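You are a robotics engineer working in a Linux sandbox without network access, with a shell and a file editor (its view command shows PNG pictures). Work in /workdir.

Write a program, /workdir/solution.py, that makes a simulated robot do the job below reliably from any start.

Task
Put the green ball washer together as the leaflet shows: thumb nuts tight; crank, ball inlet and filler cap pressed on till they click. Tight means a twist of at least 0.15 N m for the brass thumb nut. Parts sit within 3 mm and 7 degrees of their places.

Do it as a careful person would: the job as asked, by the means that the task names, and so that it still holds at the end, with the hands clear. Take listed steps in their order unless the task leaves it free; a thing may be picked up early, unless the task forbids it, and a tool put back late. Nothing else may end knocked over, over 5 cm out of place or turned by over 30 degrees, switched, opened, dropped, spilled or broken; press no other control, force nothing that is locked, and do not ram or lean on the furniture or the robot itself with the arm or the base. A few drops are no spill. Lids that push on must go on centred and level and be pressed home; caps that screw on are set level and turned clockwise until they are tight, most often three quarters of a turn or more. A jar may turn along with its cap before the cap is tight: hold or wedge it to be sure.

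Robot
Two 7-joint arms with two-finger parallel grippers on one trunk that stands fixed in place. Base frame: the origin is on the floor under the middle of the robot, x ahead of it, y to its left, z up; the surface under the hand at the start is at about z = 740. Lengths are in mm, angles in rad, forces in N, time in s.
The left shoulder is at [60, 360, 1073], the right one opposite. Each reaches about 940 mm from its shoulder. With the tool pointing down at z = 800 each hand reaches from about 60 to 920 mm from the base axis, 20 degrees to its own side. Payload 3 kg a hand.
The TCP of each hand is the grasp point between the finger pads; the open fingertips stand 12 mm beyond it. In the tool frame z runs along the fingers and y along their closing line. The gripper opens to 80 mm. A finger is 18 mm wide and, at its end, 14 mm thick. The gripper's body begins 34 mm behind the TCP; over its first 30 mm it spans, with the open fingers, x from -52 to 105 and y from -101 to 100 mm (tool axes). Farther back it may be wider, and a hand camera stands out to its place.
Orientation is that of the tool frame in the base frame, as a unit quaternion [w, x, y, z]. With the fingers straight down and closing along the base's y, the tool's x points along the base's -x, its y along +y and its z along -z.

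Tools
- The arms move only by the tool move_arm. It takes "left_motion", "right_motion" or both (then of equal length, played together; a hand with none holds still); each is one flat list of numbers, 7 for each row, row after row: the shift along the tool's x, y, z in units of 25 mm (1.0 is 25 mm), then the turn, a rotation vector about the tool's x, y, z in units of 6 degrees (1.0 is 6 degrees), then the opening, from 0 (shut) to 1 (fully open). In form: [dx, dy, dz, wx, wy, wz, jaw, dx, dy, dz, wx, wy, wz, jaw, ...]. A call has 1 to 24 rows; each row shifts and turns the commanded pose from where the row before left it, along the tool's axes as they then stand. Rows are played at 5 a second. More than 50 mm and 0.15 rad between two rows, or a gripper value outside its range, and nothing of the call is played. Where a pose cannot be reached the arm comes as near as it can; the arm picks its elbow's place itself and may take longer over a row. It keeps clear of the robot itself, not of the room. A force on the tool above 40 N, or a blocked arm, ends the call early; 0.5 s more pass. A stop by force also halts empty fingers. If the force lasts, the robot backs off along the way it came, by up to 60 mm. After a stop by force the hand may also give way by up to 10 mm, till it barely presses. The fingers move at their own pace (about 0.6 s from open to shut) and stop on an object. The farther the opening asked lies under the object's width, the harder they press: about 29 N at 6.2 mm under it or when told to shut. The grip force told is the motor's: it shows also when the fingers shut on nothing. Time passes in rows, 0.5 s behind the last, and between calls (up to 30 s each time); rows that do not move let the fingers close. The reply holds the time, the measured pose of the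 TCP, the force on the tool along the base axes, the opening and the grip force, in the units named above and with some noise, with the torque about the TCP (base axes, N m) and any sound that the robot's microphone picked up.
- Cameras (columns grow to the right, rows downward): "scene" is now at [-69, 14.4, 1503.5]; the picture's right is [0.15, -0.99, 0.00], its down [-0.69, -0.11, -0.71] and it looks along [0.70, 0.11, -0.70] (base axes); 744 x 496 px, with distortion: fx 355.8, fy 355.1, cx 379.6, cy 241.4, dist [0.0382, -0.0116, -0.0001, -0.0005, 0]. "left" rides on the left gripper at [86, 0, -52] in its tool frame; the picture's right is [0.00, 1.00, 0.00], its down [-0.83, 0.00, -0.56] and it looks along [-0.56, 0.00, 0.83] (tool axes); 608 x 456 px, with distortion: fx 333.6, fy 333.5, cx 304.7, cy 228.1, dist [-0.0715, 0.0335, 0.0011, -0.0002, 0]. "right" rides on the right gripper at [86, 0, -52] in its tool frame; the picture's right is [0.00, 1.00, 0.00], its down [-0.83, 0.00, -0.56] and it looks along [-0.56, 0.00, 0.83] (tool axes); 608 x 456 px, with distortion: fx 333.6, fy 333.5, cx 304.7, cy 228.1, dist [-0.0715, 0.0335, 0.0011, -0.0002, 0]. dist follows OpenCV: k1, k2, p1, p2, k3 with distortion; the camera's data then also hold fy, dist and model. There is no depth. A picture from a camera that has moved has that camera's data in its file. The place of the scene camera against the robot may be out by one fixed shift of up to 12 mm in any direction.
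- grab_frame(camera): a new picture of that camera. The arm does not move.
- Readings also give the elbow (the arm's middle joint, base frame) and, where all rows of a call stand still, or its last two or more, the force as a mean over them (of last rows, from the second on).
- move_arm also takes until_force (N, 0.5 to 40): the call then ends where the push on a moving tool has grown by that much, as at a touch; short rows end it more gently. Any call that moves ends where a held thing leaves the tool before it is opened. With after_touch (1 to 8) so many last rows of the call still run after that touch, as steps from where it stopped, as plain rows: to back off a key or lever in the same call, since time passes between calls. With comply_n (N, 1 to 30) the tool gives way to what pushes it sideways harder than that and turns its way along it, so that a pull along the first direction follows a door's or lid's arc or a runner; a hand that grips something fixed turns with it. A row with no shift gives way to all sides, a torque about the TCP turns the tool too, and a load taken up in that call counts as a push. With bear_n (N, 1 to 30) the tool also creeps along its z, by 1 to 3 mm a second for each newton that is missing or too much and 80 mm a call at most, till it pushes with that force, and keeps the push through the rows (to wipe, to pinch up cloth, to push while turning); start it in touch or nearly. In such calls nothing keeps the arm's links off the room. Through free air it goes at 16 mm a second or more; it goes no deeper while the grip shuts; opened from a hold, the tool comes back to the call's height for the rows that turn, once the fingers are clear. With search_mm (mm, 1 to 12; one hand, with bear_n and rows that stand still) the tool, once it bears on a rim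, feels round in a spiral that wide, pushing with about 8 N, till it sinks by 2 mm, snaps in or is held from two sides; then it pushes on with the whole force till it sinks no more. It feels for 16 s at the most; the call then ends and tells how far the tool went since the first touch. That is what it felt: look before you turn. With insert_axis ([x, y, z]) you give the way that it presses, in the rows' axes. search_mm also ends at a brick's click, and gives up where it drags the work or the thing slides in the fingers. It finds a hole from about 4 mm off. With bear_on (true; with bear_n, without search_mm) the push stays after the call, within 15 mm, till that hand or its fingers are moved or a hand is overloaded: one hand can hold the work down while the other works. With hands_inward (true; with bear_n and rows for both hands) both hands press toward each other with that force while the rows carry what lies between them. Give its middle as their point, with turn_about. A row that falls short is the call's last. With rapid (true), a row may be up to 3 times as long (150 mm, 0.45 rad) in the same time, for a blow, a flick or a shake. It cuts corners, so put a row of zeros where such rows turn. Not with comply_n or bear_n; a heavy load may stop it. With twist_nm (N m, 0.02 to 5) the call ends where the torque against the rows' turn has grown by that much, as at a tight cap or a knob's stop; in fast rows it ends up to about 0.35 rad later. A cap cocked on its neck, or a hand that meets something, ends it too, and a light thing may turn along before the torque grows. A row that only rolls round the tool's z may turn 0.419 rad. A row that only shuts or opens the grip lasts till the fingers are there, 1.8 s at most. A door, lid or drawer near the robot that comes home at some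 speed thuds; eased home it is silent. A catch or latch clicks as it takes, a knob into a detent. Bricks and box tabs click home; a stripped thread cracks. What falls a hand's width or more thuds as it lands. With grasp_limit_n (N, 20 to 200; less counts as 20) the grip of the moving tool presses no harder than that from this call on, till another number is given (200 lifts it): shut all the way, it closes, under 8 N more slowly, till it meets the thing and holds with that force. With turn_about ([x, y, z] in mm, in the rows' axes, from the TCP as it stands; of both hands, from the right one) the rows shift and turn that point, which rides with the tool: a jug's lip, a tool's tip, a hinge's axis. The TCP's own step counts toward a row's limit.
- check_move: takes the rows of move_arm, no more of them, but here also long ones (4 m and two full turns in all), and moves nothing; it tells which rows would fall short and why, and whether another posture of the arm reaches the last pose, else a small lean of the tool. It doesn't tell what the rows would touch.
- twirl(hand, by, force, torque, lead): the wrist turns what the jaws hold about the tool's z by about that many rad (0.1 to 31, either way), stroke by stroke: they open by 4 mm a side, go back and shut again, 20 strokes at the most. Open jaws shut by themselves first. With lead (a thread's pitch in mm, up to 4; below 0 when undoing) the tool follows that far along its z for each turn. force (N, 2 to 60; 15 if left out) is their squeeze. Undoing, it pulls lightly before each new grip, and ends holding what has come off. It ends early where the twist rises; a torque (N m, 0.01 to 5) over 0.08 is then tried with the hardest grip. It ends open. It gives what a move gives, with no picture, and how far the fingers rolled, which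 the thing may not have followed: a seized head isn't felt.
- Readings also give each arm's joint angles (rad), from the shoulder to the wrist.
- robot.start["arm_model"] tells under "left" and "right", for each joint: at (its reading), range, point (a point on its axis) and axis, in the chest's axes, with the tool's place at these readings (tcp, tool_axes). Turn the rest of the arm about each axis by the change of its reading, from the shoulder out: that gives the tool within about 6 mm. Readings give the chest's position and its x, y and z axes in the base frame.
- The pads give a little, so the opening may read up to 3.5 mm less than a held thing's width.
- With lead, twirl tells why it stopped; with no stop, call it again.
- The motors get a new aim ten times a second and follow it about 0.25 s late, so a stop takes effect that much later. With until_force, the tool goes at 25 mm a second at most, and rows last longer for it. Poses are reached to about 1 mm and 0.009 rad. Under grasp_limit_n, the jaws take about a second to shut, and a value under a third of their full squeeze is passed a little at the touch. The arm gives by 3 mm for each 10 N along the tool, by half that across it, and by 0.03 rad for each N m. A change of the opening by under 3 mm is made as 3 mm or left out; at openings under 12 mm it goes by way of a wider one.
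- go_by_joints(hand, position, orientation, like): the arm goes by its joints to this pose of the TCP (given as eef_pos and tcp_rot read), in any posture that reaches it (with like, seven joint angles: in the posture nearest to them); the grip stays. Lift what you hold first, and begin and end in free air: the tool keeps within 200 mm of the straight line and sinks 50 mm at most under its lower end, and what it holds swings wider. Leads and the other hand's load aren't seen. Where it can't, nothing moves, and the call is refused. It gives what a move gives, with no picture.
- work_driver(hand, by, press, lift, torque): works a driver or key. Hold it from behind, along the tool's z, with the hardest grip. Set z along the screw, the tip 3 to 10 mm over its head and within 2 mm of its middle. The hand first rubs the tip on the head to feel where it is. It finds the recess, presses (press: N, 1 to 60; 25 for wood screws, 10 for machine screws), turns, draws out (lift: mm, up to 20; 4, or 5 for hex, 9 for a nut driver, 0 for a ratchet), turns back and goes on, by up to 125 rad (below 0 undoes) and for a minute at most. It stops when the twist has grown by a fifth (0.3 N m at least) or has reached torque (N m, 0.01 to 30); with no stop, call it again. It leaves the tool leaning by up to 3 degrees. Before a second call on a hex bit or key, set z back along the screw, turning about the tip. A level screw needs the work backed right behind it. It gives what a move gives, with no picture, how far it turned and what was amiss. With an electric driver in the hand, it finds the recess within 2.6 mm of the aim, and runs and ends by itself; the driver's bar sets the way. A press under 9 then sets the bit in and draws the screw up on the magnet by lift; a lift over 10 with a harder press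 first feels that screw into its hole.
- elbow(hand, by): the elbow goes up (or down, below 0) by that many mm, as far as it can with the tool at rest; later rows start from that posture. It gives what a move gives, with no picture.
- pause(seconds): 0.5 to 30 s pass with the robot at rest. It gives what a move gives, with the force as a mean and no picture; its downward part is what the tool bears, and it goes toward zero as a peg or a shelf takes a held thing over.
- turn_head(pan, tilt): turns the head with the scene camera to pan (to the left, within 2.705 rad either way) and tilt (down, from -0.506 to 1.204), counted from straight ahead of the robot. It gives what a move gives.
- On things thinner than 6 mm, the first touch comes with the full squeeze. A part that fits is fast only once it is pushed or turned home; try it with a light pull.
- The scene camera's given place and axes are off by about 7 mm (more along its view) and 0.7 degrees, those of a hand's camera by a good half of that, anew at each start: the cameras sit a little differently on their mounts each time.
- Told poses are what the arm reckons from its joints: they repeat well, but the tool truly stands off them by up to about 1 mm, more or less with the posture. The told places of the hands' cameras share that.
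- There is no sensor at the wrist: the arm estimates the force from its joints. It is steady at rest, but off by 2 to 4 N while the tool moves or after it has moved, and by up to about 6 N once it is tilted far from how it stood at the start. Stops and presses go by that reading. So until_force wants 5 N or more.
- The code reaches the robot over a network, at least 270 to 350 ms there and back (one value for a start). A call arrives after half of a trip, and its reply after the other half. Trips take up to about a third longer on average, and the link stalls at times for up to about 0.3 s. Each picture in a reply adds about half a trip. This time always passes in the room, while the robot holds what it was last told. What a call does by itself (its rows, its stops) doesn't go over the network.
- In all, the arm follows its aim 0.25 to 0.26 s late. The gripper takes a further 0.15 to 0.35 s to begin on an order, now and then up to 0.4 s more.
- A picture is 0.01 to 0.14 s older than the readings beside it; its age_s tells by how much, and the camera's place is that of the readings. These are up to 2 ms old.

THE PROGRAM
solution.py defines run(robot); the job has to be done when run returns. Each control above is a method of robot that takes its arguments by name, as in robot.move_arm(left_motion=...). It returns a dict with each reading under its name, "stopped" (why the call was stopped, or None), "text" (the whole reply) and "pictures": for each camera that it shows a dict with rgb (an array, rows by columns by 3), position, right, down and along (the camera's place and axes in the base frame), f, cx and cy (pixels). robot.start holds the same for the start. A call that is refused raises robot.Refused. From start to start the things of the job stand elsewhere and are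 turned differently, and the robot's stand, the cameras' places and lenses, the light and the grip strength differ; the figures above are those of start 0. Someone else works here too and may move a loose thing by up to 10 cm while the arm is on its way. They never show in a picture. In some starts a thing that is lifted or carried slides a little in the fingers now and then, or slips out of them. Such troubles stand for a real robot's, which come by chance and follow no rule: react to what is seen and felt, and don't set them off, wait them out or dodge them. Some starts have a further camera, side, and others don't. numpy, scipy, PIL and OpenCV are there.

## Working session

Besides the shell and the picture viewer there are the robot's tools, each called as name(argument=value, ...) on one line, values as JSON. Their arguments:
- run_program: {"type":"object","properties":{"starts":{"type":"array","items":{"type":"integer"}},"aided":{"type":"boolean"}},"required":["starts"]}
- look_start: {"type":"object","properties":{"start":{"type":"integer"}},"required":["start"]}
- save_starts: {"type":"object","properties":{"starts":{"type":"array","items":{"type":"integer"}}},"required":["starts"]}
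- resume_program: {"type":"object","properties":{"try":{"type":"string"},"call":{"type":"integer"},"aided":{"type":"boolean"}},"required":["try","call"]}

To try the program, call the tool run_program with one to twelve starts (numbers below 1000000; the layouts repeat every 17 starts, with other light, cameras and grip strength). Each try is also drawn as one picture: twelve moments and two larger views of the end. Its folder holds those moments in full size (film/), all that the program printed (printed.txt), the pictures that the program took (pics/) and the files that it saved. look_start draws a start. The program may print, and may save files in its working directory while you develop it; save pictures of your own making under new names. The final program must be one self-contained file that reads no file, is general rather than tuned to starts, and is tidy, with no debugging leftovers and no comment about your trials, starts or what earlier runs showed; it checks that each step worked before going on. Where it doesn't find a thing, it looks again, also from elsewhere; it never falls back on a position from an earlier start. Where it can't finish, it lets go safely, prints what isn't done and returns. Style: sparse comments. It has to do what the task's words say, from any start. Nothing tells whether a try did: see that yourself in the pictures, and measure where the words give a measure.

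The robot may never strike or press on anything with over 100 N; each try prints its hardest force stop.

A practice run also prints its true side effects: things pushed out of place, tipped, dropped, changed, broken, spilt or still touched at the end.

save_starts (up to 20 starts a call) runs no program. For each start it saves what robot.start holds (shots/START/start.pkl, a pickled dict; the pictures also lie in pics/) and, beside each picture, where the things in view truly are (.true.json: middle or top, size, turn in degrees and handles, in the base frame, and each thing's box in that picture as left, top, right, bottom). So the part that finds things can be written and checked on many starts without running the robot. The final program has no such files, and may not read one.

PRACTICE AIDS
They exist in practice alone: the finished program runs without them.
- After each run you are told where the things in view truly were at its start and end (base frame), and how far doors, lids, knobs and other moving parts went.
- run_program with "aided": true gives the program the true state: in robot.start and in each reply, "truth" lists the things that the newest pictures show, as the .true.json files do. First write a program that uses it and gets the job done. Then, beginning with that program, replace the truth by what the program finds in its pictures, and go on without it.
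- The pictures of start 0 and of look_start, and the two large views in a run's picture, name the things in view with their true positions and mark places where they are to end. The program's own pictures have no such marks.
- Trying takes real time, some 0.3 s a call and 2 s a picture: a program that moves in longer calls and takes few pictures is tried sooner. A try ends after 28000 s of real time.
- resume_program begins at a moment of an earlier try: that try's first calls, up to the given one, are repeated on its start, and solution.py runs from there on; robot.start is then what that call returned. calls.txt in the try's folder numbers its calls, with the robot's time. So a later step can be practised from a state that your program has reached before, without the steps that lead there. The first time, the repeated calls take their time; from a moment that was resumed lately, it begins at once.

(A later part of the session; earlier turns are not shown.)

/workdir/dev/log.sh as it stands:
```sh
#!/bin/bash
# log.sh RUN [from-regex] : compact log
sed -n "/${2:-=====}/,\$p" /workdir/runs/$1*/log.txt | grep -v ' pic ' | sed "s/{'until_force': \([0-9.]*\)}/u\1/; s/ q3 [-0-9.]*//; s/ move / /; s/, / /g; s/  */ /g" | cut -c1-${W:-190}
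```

View /workdir/v/a.png

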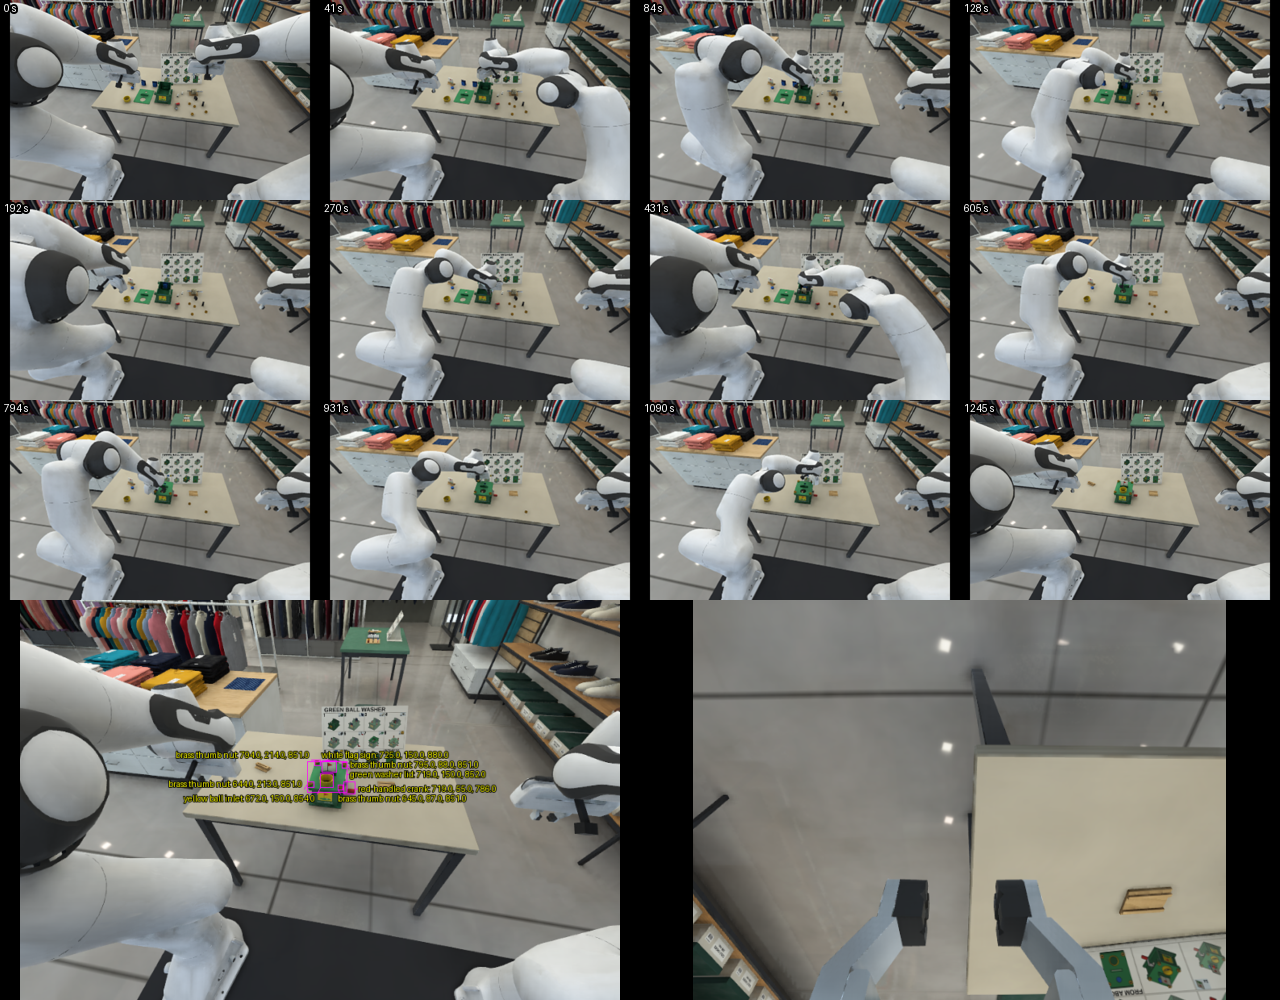

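```bash
cd /workdir; python3 dev/sum.py 027 'roller|lid|cap|inlet|sign' 200; W=230 dev/log.sh 027_start103 '===== roller' | head -36 | tail -24
```

```text
== roller
   103 Rw44 r0/5.1 S[-0.57 0.84 -11.01] =0.81 [0.3 -0.5 -1.1 | 0.1 0 0.2] =0.95 [-0.1 0.4 -0.2 | 0.1 0 0.1] =1.15 [0 0.2 -0.7 | -0.8 0 -0.2]
   104 Rw44 r0/0.6 =1.65 [0 -0.1 -0.6 | 0.3 -0.1 -0.3]
   105 Rw44 r0/0.1 =1.64 [0 0.3 -1.0 | 0.2 0 -0.1]
   107 Rw44 SLID [-0.3 0.2 -1.7 | 1.2 0.9 -0.5] 1.59 first 1.31 r0/-0.8 =1.53 [0.2 -1.1 -1.6 | 0.4 -0.1 0]
   109 Lw44 r0/-0.4 =1.48 [0 -0.9 -1.2 | 0.3 0 0.1]
   111 T:there is no way to bring the roller  T:there is no way to bring the roller  T:there is no way to bring the roller  T:there is no way to bring the roller  T:there is no way to bring the roller  T:the
   112 Rw44 r0/0.6 =1.58 [0.5 -0.1 -1.1 | 0.2 0 0.2]
== lid
   107 Lw14 r0/0.5 =1.9 [-0.1 -0.1 -0.6 | 0.2 0.1 0]
   109 Lw70.6 r0/15.7 S[-0.38 -1.02 -3.91] =1.83 [0.6 0.2 -0.5 | 0.1 0 -0.1]
== filler cap
   109 Lw30 r0/6.1 S[-2.01 0.75 1.83] pressed [-1.2 0.42 0.19] True =1.51 [-0.2 0.3 -0.2 | -0.1 -0.3 0] True
== ball inlet
   109 Lw58 r0/1.6 pressed [-0.59 0.2 0.27] True =1.78 [-1.1 -0.2 -0.3 | 0 -0.1 0] True
== sign
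   109 Lw60 r0/0.5 =1.83 [-0.6 -0.2 -0.9 | 0.1 0.8 -0.2]
 #148 374s r n17 [719.3 49.8 929.6] F[-0.9 -0.2 -0.8] o44.0 g35.0 
 #149 378s r n12 [719.7 49.8 874.2] F[0.6 0.0 -0.2] o44.0 g35.1 u12.0 
 fit roller [-0.1 0.1 -0.0 | 0.2 -0.1 0.2] share 0.64 like 0.78
 washer [ 0.33 -0.56 0.08] [0.7]
 #151 380s r n2 [720.1 48.9 867.2] F[0.9 -0.2 2.0] o44.0 g35.3 
 #152 381s r n3 [720.1 48.9 867.7] F[1.9 0.7 -1.7] o44.0 g35.2 
 #153 383s r n3 [720.1 49.8 867.8] F[-0.1 0.7 -1.6] o44.0 g35.3 
 #154 384s r n3 [720.0 49.2 868.0] F[0.1 0.9 -1.7] o44.0 g34.5 
 #155 387s r n9 [719.5 48.8 831.9] F[-0.8 1.0 1.6] o44.0 g35.2 u8 stopped in row 9 (right hand): TOUCH
 rise 0.0 left 5.1
 #156 394s r n3 [719.4 49.9 815.5] F[-0.2 1.2 -0.7] o43.8 g35.2 {'bear_n': 8 'search_mm': 3 'insert_axis': [0.000298314331954106 0.009954734914137297 0.999950405900887]} the right tool went since the first touch: [-0.6 1.0 -15.8] 
 #157 395s r n1 [719.5 50.1 815.8] F[-0.1 1.7 -1.0] o43.8 g35.0 u8 
 SEARCHED [ -0.57 0.84 -11.01]
 #158 396s r n1 [719.5 50.3 814.7] F[0.0 1.1 -0.2] o49.9 g0.1 stopped in row 1 (right hand): the force on the tool passed its limit at 40 N (the readings are from after the stop); the commanded pose is now the measured one
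 #159 399s r n10 [719.3 50.4 888.7] F[1.0 0.9 -2.2] o49.9 g0.0 
 washer [-0.15 0.54 -0.05] [0.69]
 seated 0.81 [0.3 -0.5 -1.1 | 0.1 -0.0 0.2] False
 #161 401s r n4 [695.1 39.2 913.4] F[1.9 1.6 -1.5] o49.9 g0.2 
 washer [-0.07 -0.04 -0.08] [0.84]
 seated 0.95 [-0.1 0.4 -0.2 | 0.1 -0.0 0.1] False
 #163 405s r n10 [707.7 17.8 913.6] F[-0.3 2.5 -1.1] o49.9 g0.0 
 washer [-0.09 0.49 -0.04] [0.71]
 seated 1.15 [0.0 0.2 -0.7 | -0.8 0.0 -0.2] False
===== right upper bearing
```

```bash
cd /workdir; grep -h -B1 'slipped' runs/02[4-7]*/log.txt | sed "s/{'until_force': \([0-9.]*\)}/u\1/; s/ q3 [-0-9.]*//; s/ move / /; s/, / /g; s/  */ /g" | grep -v '^--' | cut -c1-200; W=170 dev/log.sh 027_start109 '===== near right thumb' | head -48
```

```text
 #162 354s r n14 [717.1 -253.8 885.6] F[0.1 1.8 1.7] o0.0 g29.7 heard: thud stopped in row 5 (right hand): the held thing left the tool; the commanded pose is now the measured one
TROUBLE the upper bearing slipped out of the fingers
 #65 137s l n24 [845.8 370.5 931.5] F[0.5 1.7 -0.5] o22.5 g0.0 heard: thud stopped in row 8 (left hand): the held thing left the tool; the commanded pose is now the measured one
TROUBLE the brush pad slipped out of the fingers
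 #153 350s r n11 [744.7 -332.4 864.4] F[-0.9 -0.8 -1.0] o0.0 g22.9 stopped in row 11 (right hand): the held thing left the tool; the commanded pose is now the measured one
Trouble: the upper bearing slipped out of the fingers.
 #183 405s r n17 [780.4 -218.6 900.4] F[1.9 -1.3 0.4] o0.0 g22.6 heard: thud stopped in row 6 (right hand): the held thing left the tool; the commanded pose is now the measured one
Trouble: the upper bearing slipped out of the fingers.
 #63 160s l n9 [662.5 67.9 913.7] F[-1.1 -0.1 0.0] o31.3 g0.0 stopped in row 5 (left hand): the held thing left the tool; the commanded pose is now the measured one
Trouble: the brush pad slipped out of the fingers.
 #154 379s r n16 [721.7 -8.6 886.0] F[0.0 -0.3 -1.2] o0.0 g29.5 heard: thud stopped in row 16 (right hand): the held thing left the tool; the commanded pose is now the measured one
Trouble: the upper bearing slipped out of the fingers.
===== near right thumb nut
PLAN near right thumb nut 1.1s cost 2.6 left w22 tool [544.1 -104.5 756.0 | -0.0 -0.0 -45.0] -> [644.2 88.1 860.8 | -0.0 -0.0 -30.3]
 #256 617s l n12 [543.7 -104.9 870.5] F[-0.4 0.4 1.2] o34.3 g0.1 
 #257 619s l n6 [543.9 -105.0 841.7] F[-0.3 0.1 0.7] o34.3 g0.0 u12.0 
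 observe 0.1s nut0.0 nut0.0 nut0.7 
 #259 621s l n1 [543.2 -105.2 842.0] F[0.0 -0.2 0.1] o34.3 g0.0 
 #260 626s l n18 [543.8 -105.3 755.8] F[0.2 1.7 -0.9] o34.3 g0.1 u10 
 #261 627s l n1 [543.7 -105.4 756.1] F[-0.4 0.8 0.9] o19.7 g34.2 
 fit thumb nut [-0.0 0.0 -0.0 | 0.0 -0.0 -0.0] share 0.77 like 0.88
 #263 631s l n12 [543.0 -105.3 867.1] F[-1.0 0.8 -0.7] o19.7 g34.0 
 fit thumb nut [0.0 0.0 -0.0 | -0.0 0.1 0.0] share 0.79 like 0.86
 #265 635s l n13 [643.9 88.2 900.3] F[-1.0 0.4 -0.9] o19.7 g34.2 
 #266 637s l n4 [644.7 87.9 882.5] F[-2.0 -0.5 -0.2] o19.7 g33.8 u12.0 
 fit thumb nut [-0.0 0.0 -0.0 | -0.0 -0.0 0.0] share 0.77 like 0.82
 washer [-0.11 0.25 0.01] [0.24 0.73]
 #268 639s l n2 [644.5 88.0 875.8] F[-0.3 -0.9 -0.4] o19.7 g33.9 
 #269 640s l n3 [644.8 87.9 867.0] F[0.2 -0.2 0.0] o19.7 g34.0 u8 stopped in row 3 (left hand): TOUCH
 rise 0.0 left 6.1
 swing 80.0 -160.0
 #270 643s l n9 [645.7 87.3 866.2] F[4.6 -1.9 -1.3] o19.7 g34.0 {'rapid': True} 
 now -160 down 0.44 of 6.1
 #271 648s l n13 [645.3 87.6 866.7] F[-0.9 -0.9 -0.7] o29.6 g0.1 {'rapid': True} 
 #272 652s l n13 [645.2 87.8 865.7] F[3.1 0.9 1.6] o20.7 g33.6 {'rapid': True} 
 now -160 down 1.11 of 6.1
 #273 655s l n13 [645.1 88.2 865.2] F[-0.9 0.2 -0.5] o30.6 g0.0 {'rapid': True} 
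 #274 659s l n13 [644.8 87.8 864.6] F[-0.3 -0.5 4.0] o20.7 g34.4 {'rapid': True} 
 now -160 down 1.78 of 6.1
 #275 663s l n13 [645.7 87.6 863.9] F[0.7 1.6 -0.2] o29.9 g0.0 {'rapid': True} 
 #276 667s l n13 [645.0 87.8 862.9] F[-1.5 1.4 -0.4] o19.7 g34.6 {'rapid': True} 
 now -160 down 2.44 of 6.1
 #277 671s l n13 [645.4 87.4 862.6] F[-0.4 0.4 -0.4] o29.9 g0.1 {'rapid': True} 
 #278 674s l n13 [644.9 87.9 861.3] F[-1.1 1.7 -1.1] o20.7 g33.9 {'rapid': True} 
 now -160 down 3.11 of 6.1
 #279 678s l n13 [645.5 87.0 861.7] F[-0.9 -0.8 -0.3] o30.6 g0.1 {'rapid': True} 
 #280 682s l n13 [645.1 87.7 860.4] F[-2.3 2.5 -0.2] o21.1 g34.1 {'rapid': True} 
 now -160 down 3.78 of 6.1
 #281 686s l n13 [645.5 86.8 860.3] F[0.0 2.2 -2.0] o30.3 g0.0 {'rapid': True} 
 #282 690s l n13 [645.2 87.6 859.4] F[-0.7 3.3 -1.0] o19.7 g34.3 {'rapid': True} 
 now -160 down 4.44 of 6.1
 #283 694s l n13 [644.9 86.9 860.1] F[-0.6 -0.6 0.2] o29.9 g0.0 {'rapid': True} 
 #284 698s l n13 [644.0 87.8 858.6] F[-5.0 3.0 4.0] o19.7 g33.9 {'rapid': True} 
 now -160 down 5.11 of 6.1
 #285 702s l n13 [645.7 86.8 858.2] F[-0.4 -0.5 0.3] o29.9 g0.0 {'rapid': True} 
 #286 706s l n13 [645.3 87.6 857.4] F[-2.6 3.0 1.6] o20.7 g34.6 {'rapid': True} 
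 now -160 down 5.78 of 6.1
 #287 710s l n13 [646.0 86.7 857.5] F[-1.7 1.3 1.2] o29.9 g0.5 {'rapid': True} 
 #288 713s l n9 [645.0 85.6 857.6] F[-2.3 0.6 2.2] o20.1 g34.2 {'rapid': True} 
 now -72 down 6.2 of 6.1
```

```bash
cd /workdir; W=170 dev/log.sh 027_start109 '===== near right thumb' | sed -n '49,75p'; echo; python3 dev/sum.py 027 'nut' 260; grep -n 'Trouble\|=====\|40 N' runs/027_start107/log.txt | tail -32 | cut -c1-200
```

```text
 #289 716s l n9 [646.5 87.4 857.7] F[-0.1 2.6 2.4] o29.9 g0.1 {'rapid': True} 
 #290 718s l n1 [645.3 87.3 857.6] F[-1.7 4.6 3.3] o20.7 g34.1 
 M -0.09 20.7
 #291 719s l n1 [644.1 86.4 857.7] F[-3.0 1.5 2.8] o19.7 g33.9 
 M 0.17 19.7
 #292 720s l n1 [645.3 87.4 857.5] F[-4.3 4.1 5.3] o20.7 g34.1 
 M 0.37 20.7
 #293 722s l n1 [645.2 87.5 857.5] F[-0.7 1.4 1.2] o27.5 g0.0 
 #294 724s l n5 [645.2 86.0 886.1] F[-1.3 0.8 -0.5] o27.5 g0.1 
 washer [ 1.43 -0.24 0.59] [0.79 0.53]
 seated 1.55 [0.3 -0.6 -0.1 | 0.1 -0.2 -0.0] True
===== near left thumb nut
PLAN near left thumb nut 0.8s cost 2.8 left w22 tool [630.1 -126.2 756.0 | -0.0 -0.0 -60.0] -> [644.8 214.1 860.8 | -0.0 -0.0 -14.7]
 #296 729s l n15 [629.8 -125.3 902.2] F[0.7 0.3 1.0] o33.7 g0.0 
 #297 733s l n12 [629.9 -125.7 842.1] F[-1.4 0.1 0.9] o33.7 g0.1 u12.0 
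 observe 0.1s nut0.4 nut0.7 nut0.0 
 #299 734s l n1 [630.0 -125.5 841.6] F[-1.4 0.1 1.4] o33.7 g0.1 
 #300 739s l n18 [630.3 -125.7 755.6] F[0.0 1.8 0.4] o33.7 g0.0 u10 
 #301 741s l n1 [630.4 -125.6 755.6] F[0.1 1.7 0.3] o20.4 g34.3 
 fit thumb nut [-1.3 -0.0 -0.0 | -0.0 0.2 0.0] share 0.83 like 0.86
 #303 744s l n12 [629.8 -125.8 866.3] F[-0.3 1.0 0.8] o20.4 g34.2 
 fit thumb nut [0.1 -0.0 -0.0 | -0.0 0.2 0.0] share 0.81 like 0.83
 #305 750s l n17 [646.0 214.5 900.8] F[-1.1 -0.2 -0.5] o20.4 g34.4 
 #306 751s l n4 [646.6 213.5 882.2] F[-0.1 0.6 0.0] o20.4 g33.7 u12.0 
 fit thumb nut [-0.0 0.0 -0.0 | -0.0 0.1 0.0] share 0.86 like 0.88
 washer [-0.77 -0.38 0.35] [0.69 0.21]
 #308 753s l n2 [645.6 213.0 875.6] F[-0.7 0.3 0.7] o20.4 g34.4 

== near right thumb nut
   107 Rw22 r0/5.9 =1.58 [0 -0.3 0 | 0.4 -0.1 0] True
   109 Lw22 r0/6.1 =1.55 [0.3 -0.6 -0.1 | 0.1 -0.2 0] True
== near left thumb nut
   107 Lw22 r0/6.2 =1.54 [0.2 -0.2 -0.3 | 0.4 -0.1 0] True
   109 Lw22 r0/6.3 T:a move was refused: row 2 steps fart =1.67 [0 0.1 0.1 | 0 -0.4 0] =1.5 [1.0 -0.5 0.1 | -0.1 0 0] True
== far left thumb nut
   107 Lw22 r0/5.1 =1.56 [-0.5 -0.6 -0.3 | -0.4 -0.1 0] True
   109 Lw22 r0/5.2 =1.56 [-0.3 -0.1 -0.1 | -0.2 -0.1 0] True
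== far right thumb nut
   107 Rw22 SLID [0 0.1 -0.1 | -0.1 0 0] 1.16 first 1.39 SLID [0.1 0 -0.1 | 0 -0.4 0] 1.17 first 1.39 r0/6.0 T:a move was refused: row 1 steps fart =1.39 [-0.2 -0.3 -0.4 | 0.8 -0.4 0] T:a move was refused: row 1 steps fart =1.29 [-0.1 -0.1 -0.4 | 0.2 0 0] T:a move wa
   109 Lw22 r0/10.1 S[0.82 -0.35 4.98] =1.37 [1.0 0.4 -0.2 | -0.2 -0.2 0] True
105:===== far brush pad
137:===== near brush pad
164:===== right lower bearing
198:===== left lower bearing
250:===== roller
283:===== right upper bearing
295:Trouble: the upper bearing slipped out of the fingers.
330:===== left upper bearing
345:Trouble: the upper bearing slipped out of the fingers.
416:===== crank
460:Trouble: the crank is not in its seat.
502:===== lid
533:===== near right thumb nut
601:===== near left thumb nut
665:===== far left thumb nut
779:===== far right thumb nut
856:Trouble: a move was refused: row 1 steps farther than a row can; nothing moved.
866:Trouble: a move was refused: row 1 steps farther than a row can; nothing moved.
876:Trouble: a move was refused: row 1 steps farther than a row can; nothing moved.
886:Trouble: a move was refused: row 1 steps farther than a row can; nothing moved.
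896:Trouble: a move was refused: row 1 steps farther than a row can; nothing moved.
906:Trouble: a move was refused: row 1 steps farther than a row can; nothing moved.
916:Trouble: a move was refused: row 1 steps farther than a row can; nothing moved.
926:Trouble: a move was refused: row 1 steps farther than a row can; nothing moved.
936:Trouble: a move was refused: row 1 steps farther than a row can; nothing moved.
946:Trouble: a move was refused: row 1 steps farther than a row can; nothing moved.
955:Trouble: a move was refused: row 1 steps farther than a row can; nothing moved.
964:Trouble: a move was refused: row 1 steps farther than a row can; nothing moved.
```

```bash
cd /workdir; for r in 107 109; do awk '/=====/{print ""; printf "%s: ", $2" "$3} /^ +M /{printf "(%s %s) ", $2, $3} /swing/{printf "[sw %s %s] ", $2,$3}' runs/027_start$r/log.txt | grep sw | cut -c1-700; done; W=200 dev/log.sh 027_start107 '===== far right thumb' | sed -n '1,2p;38,78p' | grep -v '^ now'; grep -c . dev/x[1-9].py
```

```text
near right: [sw 165.0 -75.0] (-0.23 21.2) (0.12 21.2) (-0.1 20.9) (0.11 19.8) (-0.02 19.8) (0.19 20.5) 
near left: [sw 80.0 -160.0] (-0.24 19.8) (0.01 20.5) 
far left: [sw 70.0 -170.0] (-0.11 21.2) (-0.08 21.2) (-0.03 21.2) (-0.04 21.2) (-0.08 21.2) (0.05 21.2) (-0.09 21.2) (-0.08 21.2) (-0.01 21.2) (-0.05 21.2) (-0.06 21.2) (-0.1 21.2) (-0.07 21.2) (-0.12 21.2) (-0.1 21.2) (-0.08 21.2) (-0.12 21.2) (-0.05 21.2) (0.04 21.2) (-0.02 21.2) (0.0 21.2) (-0.04 20.2) (-0.06 20.2) (-0.13 20.2) (-0.07 19.8) (-0.09 19.8) (-0.08 19.8) (0.02 19.8) (0.08 19.8) (0.3 20.5) 
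far right: [sw 70.0 -80.0] (0.0 20.9) [sw 70.0 -80.0] (-0.03 20.9) [sw 70.0 -80.0] (-0.08 20.9) [sw 70.0 -80.0] (-0.07 20.9) [sw 70.0 -80.0] (0.02 21.2) [sw 70.0 -80.0] (-0.18 21.2) [sw 70.0 -80.0] (-0.35 20.9) [sw 70.0 -80.0] (-0.02 21.2) [sw 70.0 -80.0] (-0.13 21.2) [sw 70.0 -80.0] (-0.31 20.9) [sw 70.0 -90.0] (-0.08 20.2) [sw 80.0 -90.0] (-0.09 20.2) 
near right: [sw 80.0 -160.0] (-0.09 20.7) (0.17 19.7) (0.37 20.7) 
near left: [sw 75.0 -165.0] [sw 75.0 -165.0] (0.06 20.4) (0.11 19.7) (-0.08 19.7) (0.12 19.7) (0.48 20.1) (0.13 20.7) 
far left: [sw 80.0 -160.0] (0.04 21.1) (0.01 21.1) (0.01 21.1) (0.09 21.1) (-0.01 21.1) (0.02 21.1) (-0.02 21.1) (-0.01 21.1) (-0.05 21.1) (-0.08 20.7) (-0.11 20.7) (-0.02 20.7) (-0.06 20.7) (-0.01 20.7) (-0.01 20.7) (-0.14 20.7) (0.02 21.1) (-0.03 21.1) (-0.07 21.1) (-0.09 21.1) (0.05 21.1) (0.04 21.1) (0.08 21.1) (0.22 21.1) (0.0 21.1) (0.07 21.1) (-0.14 20.1) (0.31 20.1) (0.1 21.1) 
far right: [sw 70.0 -170.0] (0.12 20.1) (-0.03 20.1) (0.01 20.1) (-0.02 20.1) (-0.02 20.1) (0.06 20.1) (0.09 20.1) (0.02 20.1) (0.05 20.1) (0.04 20.1) (0.01 20.1) (-0.05 20.1) (-0.07 20.1) (-0.05 20.1) (0.05 20.1) (0.05 20.1) (0.0 20.1) (0.01 20.1) (0.09 20.1) (0.01 20.1) (0.0 19.7) (0.0 20.7) (0.01 20.7) (-0.07 20.7) (-0.02 20.7) (-0.15 20.7) (-0.02 20.7) (0.06 20.7) (0.02 20.7) (0.03 20.4) (0.01 19.7) (0.22 19.7) (0.4 20.1) (0.37 20.7) 
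===== far right thumb nut
PLAN far right thumb nut 0.3s cost 20.9 right w22 tool [648.2 -329.0 757.7 | 0.0 -16.0 0.0] -> [795.8 -11.0 862.5 | 4.2 -15.6 30.2]
 #477 1117s r n9 [794.6 -15.7 867.0] F[3.7 -2.5 2.1] o20.9 g28.9 {'rapid': True} 
 #478 1120s r n9 [793.3 -12.0 867.9] F[0.2 -1.9 -0.2] o29.9 g0.1 {'rapid': True} 
 #479 1123s r n9 [794.6 -16.1 866.3] F[-0.2 -4.8 0.5] o20.5 g29.4 {'rapid': True} 
 #480 1126s r n9 [793.4 -12.8 867.4] F[1.5 -2.6 1.0] o30.2 g0.0 {'rapid': True} 
 #481 1129s r n9 [794.7 -16.6 866.5] F[2.7 -5.2 0.0] o19.8 g28.9 {'rapid': True} 
 #482 1133s r n9 [793.7 -11.9 867.6] F[1.7 -2.1 -0.2] o29.5 g0.1 {'rapid': True} 
 #483 1136s r n9 [795.2 -16.7 866.8] F[4.8 -4.5 1.1] o20.9 g28.6 {'rapid': True} 
 #484 1139s r n9 [793.6 -12.7 867.1] F[0.6 -2.2 0.8] o29.5 g0.0 {'rapid': True} 
 #485 1142s r n9 [795.5 -17.2 866.6] F[0.7 -5.9 0.0] o20.5 g28.8 {'rapid': True} 
 #486 1146s r n9 [794.2 -13.1 866.4] F[0.6 -1.0 0.1] o30.6 g0.1 {'rapid': True} 
 #487 1150s r n9 [794.7 -16.7 865.5] F[-1.9 -5.4 0.1] o19.8 g28.9 {'rapid': True} 
 #488 1154s r n9 [794.1 -14.1 866.8] F[0.8 -1.6 0.9] o29.5 g0.2 {'rapid': True} 
 #489 1156s r n9 [794.4 -16.8 865.4] F[-6.0 -8.3 -0.1] o20.9 g29.0 {'rapid': True} 
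 #490 1160s r n9 [793.5 -13.1 865.8] F[1.7 -0.7 1.7] o30.6 g0.1 {'rapid': True} 
 #491 1163s r n9 [794.9 -17.3 865.4] F[-2.4 -6.6 -0.7] o20.2 g29.1 {'rapid': True} 
 #492 1167s r n9 [793.6 -13.6 865.9] F[1.4 -2.4 -0.4] o30.2 g0.1 {'rapid': True} 
 #493 1170s r n9 [794.8 -17.5 864.4] F[-3.4 -6.4 0.8] o19.8 g29.0 {'rapid': True} 
 #494 1174s r n9 [793.9 -11.9 866.9] F[2.3 -1.9 1.1] o29.5 g0.1 {'rapid': True} 
 #495 1177s r n9 [795.6 -18.6 865.4] F[1.8 -9.7 0.2] o20.5 g28.9 {'rapid': True} 
 #496 1181s r n9 [794.6 -12.8 866.1] F[1.1 -2.6 0.7] o30.6 g0.1 {'rapid': True} 
 #497 1183s r n6 [799.8 -17.6 865.5] F[15.2 -3.7 0.8] o19.4 g29.1 {'rapid': True} 
 #498 1186s r n6 [793.8 -12.8 865.6] F[2.0 -1.8 -0.4] o30.2 g0.1 {'rapid': True} 
 #499 1188s r n1 [792.1 -12.3 865.1] F[-3.5 -4.1 1.7] o20.9 g29.0 
 M 0.0 20.9
Trouble: a was refused: row 1 steps farther than a row can; nothing moved.
 washer [-0.14 -3.88 -0.74] [0.72 0.69]
 seated 1.39 [-0.2 -0.3 -0.4 | 0.8 -0.4 0.0] False
 #501 1193s r n17 [795.0 -17.2 904.1] F[1.7 -1.1 0.8] o32.0 g0.0 
 #502 1195s r n8 [794.5 -16.1 864.0] F[-0.7 -2.0 2.4] o32.0 g0.0 u12.0 
 swing 70.0 -80.0
dev/x1.py:12
dev/x2.py:29
dev/x3.py:25
dev/x4.py:10
dev/x5.py:24
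dev/x6.py:23
dev/x7.py:26
dev/x8.py:13
dev/x9.py:18
```

```bash
cd /workdir; python3 dev/sum.py 027 'pad|bearing' 170
```

```text
== far brush pad
   103 Lw50 r16/33.7 S[-0.96 06 11.6 ] =1.83 [0.1 0.3 0 | -0.2 0.2 0.4]
   104 Lw50 r18/18.5 =1.72 [0.1 0.3 1.1 | -0.1 0.6 0.3]
   105 Lw50 r16/33.7 S[-0.74 -0.45 12.29] =1.7 [0 -0.5 0.1 | 0.1 0.4 -0.4]
   107 Lw50 r18/34.0 S[-0.69 0.34 13.44] =1.82 [-0.1 0.4 0.4 | 0.1 0.1 -0.1]
   109 Lw50 r16/34.6 S[-0.66 0.13 13.24] =1.85 [0.1 0.4 0.1 | 0 0 0.1]
   110 Lw50 r16/32.4 S[-2.95 3.65 11.23] =1.84 [0.1 0.5 -0.4 | -0.3 -0.1 -0.1]
   111 Lw50 r20/34.0 S[-1.12 -0.28 15.29] =1.79 [0.1 0.4 0.4 | -0.1 -0.2 0]
   112 Lw50 r18/33.2 S[-4.77 0.27 12.95] =1.86 [0.1 0 0.1 | 0.1 0 -0.6]
== near brush pad
   103 Lw50 r16/61.4 S[1.67 0.79 11.4 ] =1.82 [0.2 0 -0.1 | 0 0.1 0.4]
   104 Lw50 r18/33.5 S[0.6 03 13.74] =1.75 [0.1 -0.3 0.6 | -0.3 0.1 0.1]
   105 Lw50 r18/18.8 =1.73 [0.1 -0.4 1.2 | 0 0.3 0.1]
   107 Lw4 r18/17.9 =1.78 [0.1 0.1 -1.1 | 0 -0.5 -0.1]
   109 Lw50 r18/34.0 S[2.5 0.91 13.04] =1.73 [0.3 -0.3 0.3 | 0 -0.2 0.2]
   110 Lw50 T:the brush pad slipped out of the fin T:no brush pad was found. T:no brush pad was found. T:no brush pad was found. T:no brush pad was found. T:no brush pad was fou
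   111 Lw4 r18/18.7 =1.64 [0.2 0.1 0 | 0.2 0.3 0.3]
   112 Lw50 r18/34.4 S[1.05 -0.3 14.12] =1.82 [0.2 0.3 0.2 | -0.1 0 0.1]
== right lower bearing
   103 Rw13.8 r0/0.2 =1.82 [-0.1 0.3 0.2 | 0 0.1 0.1]
   104 Rw33.6~ Rw13.8 r2/45.4 S[-0.24 08 -0.11] =1.84 [-0.2 0.3 0.5 | -0.1 -0.1 -0.2]
   105 Rw13.8 r0/44.8 S[-2.76 -0.67 -0.1 ] =1.89 [-0.1 0.5 -0.6 | 0.1 -0.3 -0.4]
   107 Rw13.8 SLID [1.2 0 0 | 0 -0.1 0] 1.74 first 1.71 r0/45.6 S[-0.8 01 0.1 ] =1.89 [-0.3 0.1 -0.4 | 0 0 -0.1]
   109 Rw33.6~ Lw13.8 SLID [0.1 -0.1 0.4 | 0 2.5 0] 1.74 first 1.8 r2/45.8 S[-1.04 0.43 0.4 ] =1.8 [-0.3 0.2 -0.1 | -0.3 -0.2 0.3]
   111 Lw13.8 r4/3.9 =1.94 [-0.3 -0.2 -0.1 | 0.1 0 0]
   112 Rw13.8 r0/45.6 S[-0.63 -0.75 0. ] =1.92 [-0.2 -0.1 -0.2 | 0 -0.2 -0.2]
== left lower bearing
   103 Rw33.6~ T:the fingers missed the lower bearing Rw33.6~ Lw33.6~ Rw13.8 r4/3.5 =1.75 [-0.1 -0.1 -0.1 | 0.2 0 -0.2]
   104 Rw24~ Lw13.8 Rw13.8 r2/45.4 S[-0.58 07 0.1 ] =1.86 [-0.2 -0.2 -0.1 | 0.2 -0.4 -0.5]
   105 Rw33.6~ Lw13.8 r0/1.0 =1.87 [-0.4 -0.2 -0.7 | 0.2 -0.2 0]
   107 Rw33.6~ Lw13.8 r0/45.2 S[-0.79 04 0.19] =1.91 [-0.2 0 -0.1 | 0 0.3 -0.2]
   109 Rw36~ Lw13.8 r2/45.8 S[-0.65 09 0.3 ] =1.86 [-0.2 0.2 -0.2 | -0.1 0.1 0.1]
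   111 Rw33.6~ Lw13.8 r0/0.6 =1.94 [-0.4 0.1 -0.5 | 0 -0.3 0.1]
   112 Rw33.6~ Lw13.8 r2/1.6 =1.91 [-0.2 -0.3 0.1 | 0.3 -0.2 -0.1]
== right upper bearing
   103 Rw13.8 r0/9.6 S[-0.55 -0.6 9.59] r0/28.5 S[-0.45 -0.34 9.7 ] r0/31.6 S[0.31 -0.36 9.2 ] T:the right upper bearing does not go  Rw13.8 r0/9.7 S[-0.56 -0.52 9.58] r0/31.9 S
   104 Rw13.8 r0/0.6 =1.73 [0 -0.4 0.6 | 0.3 -0.1 0.2]
   105 Rw13.8 r0/0.1 =1.75 [0 -0.5 0.1 | 0.4 -0.3 0.2]
   107 Rw13.8 T:the upper bearing slipped out of the Rw13.8 r0/30.7 S[-1.11 -0.25 -0. ] =1.69 [0 -0.3 -0.1 | 0.4 0 0.4]
   109 Rw13.8 r0/29.4 S[-1.15 -0.8 -0.2 ] =1.71 [-0.1 -0.2 -1.5 | 0.1 0 0]
   112 Rw13.8 T:the upper bearing slipped out of the Rw13.8 r0/0.2 =1.68 [-0.1 0 0 | 0.2 0.1 0]
== left upper bearing
   104 Rw33.6~ Lw13.8 r0/-0.1 =1.66 [0.3 0.2 0 | -0.2 0.1 0.3]
   105 Lw13.8 r0/-0.0 =1.66 [0.3 0.3 0.1 | -0.2 -0.2 0]
   107 Rw13.8 T:the upper bearing slipped out of the Rw33.6~ Rw33.6~ Lw13.8 r0/0.1 =1.74 [0 0.1 -0.1 | -0.1 -0.1 -0.5]
   109 Lw13.8 r0/0.1 =1.74 [0 0.4 -0.5 | -0.1 0 -0.2]
   112 T:there is no way to bring the upper b T:there is no way to bring the upper b T:there is no way to bring the upper b T:there is no way to bring the upper b T:there is no 
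```

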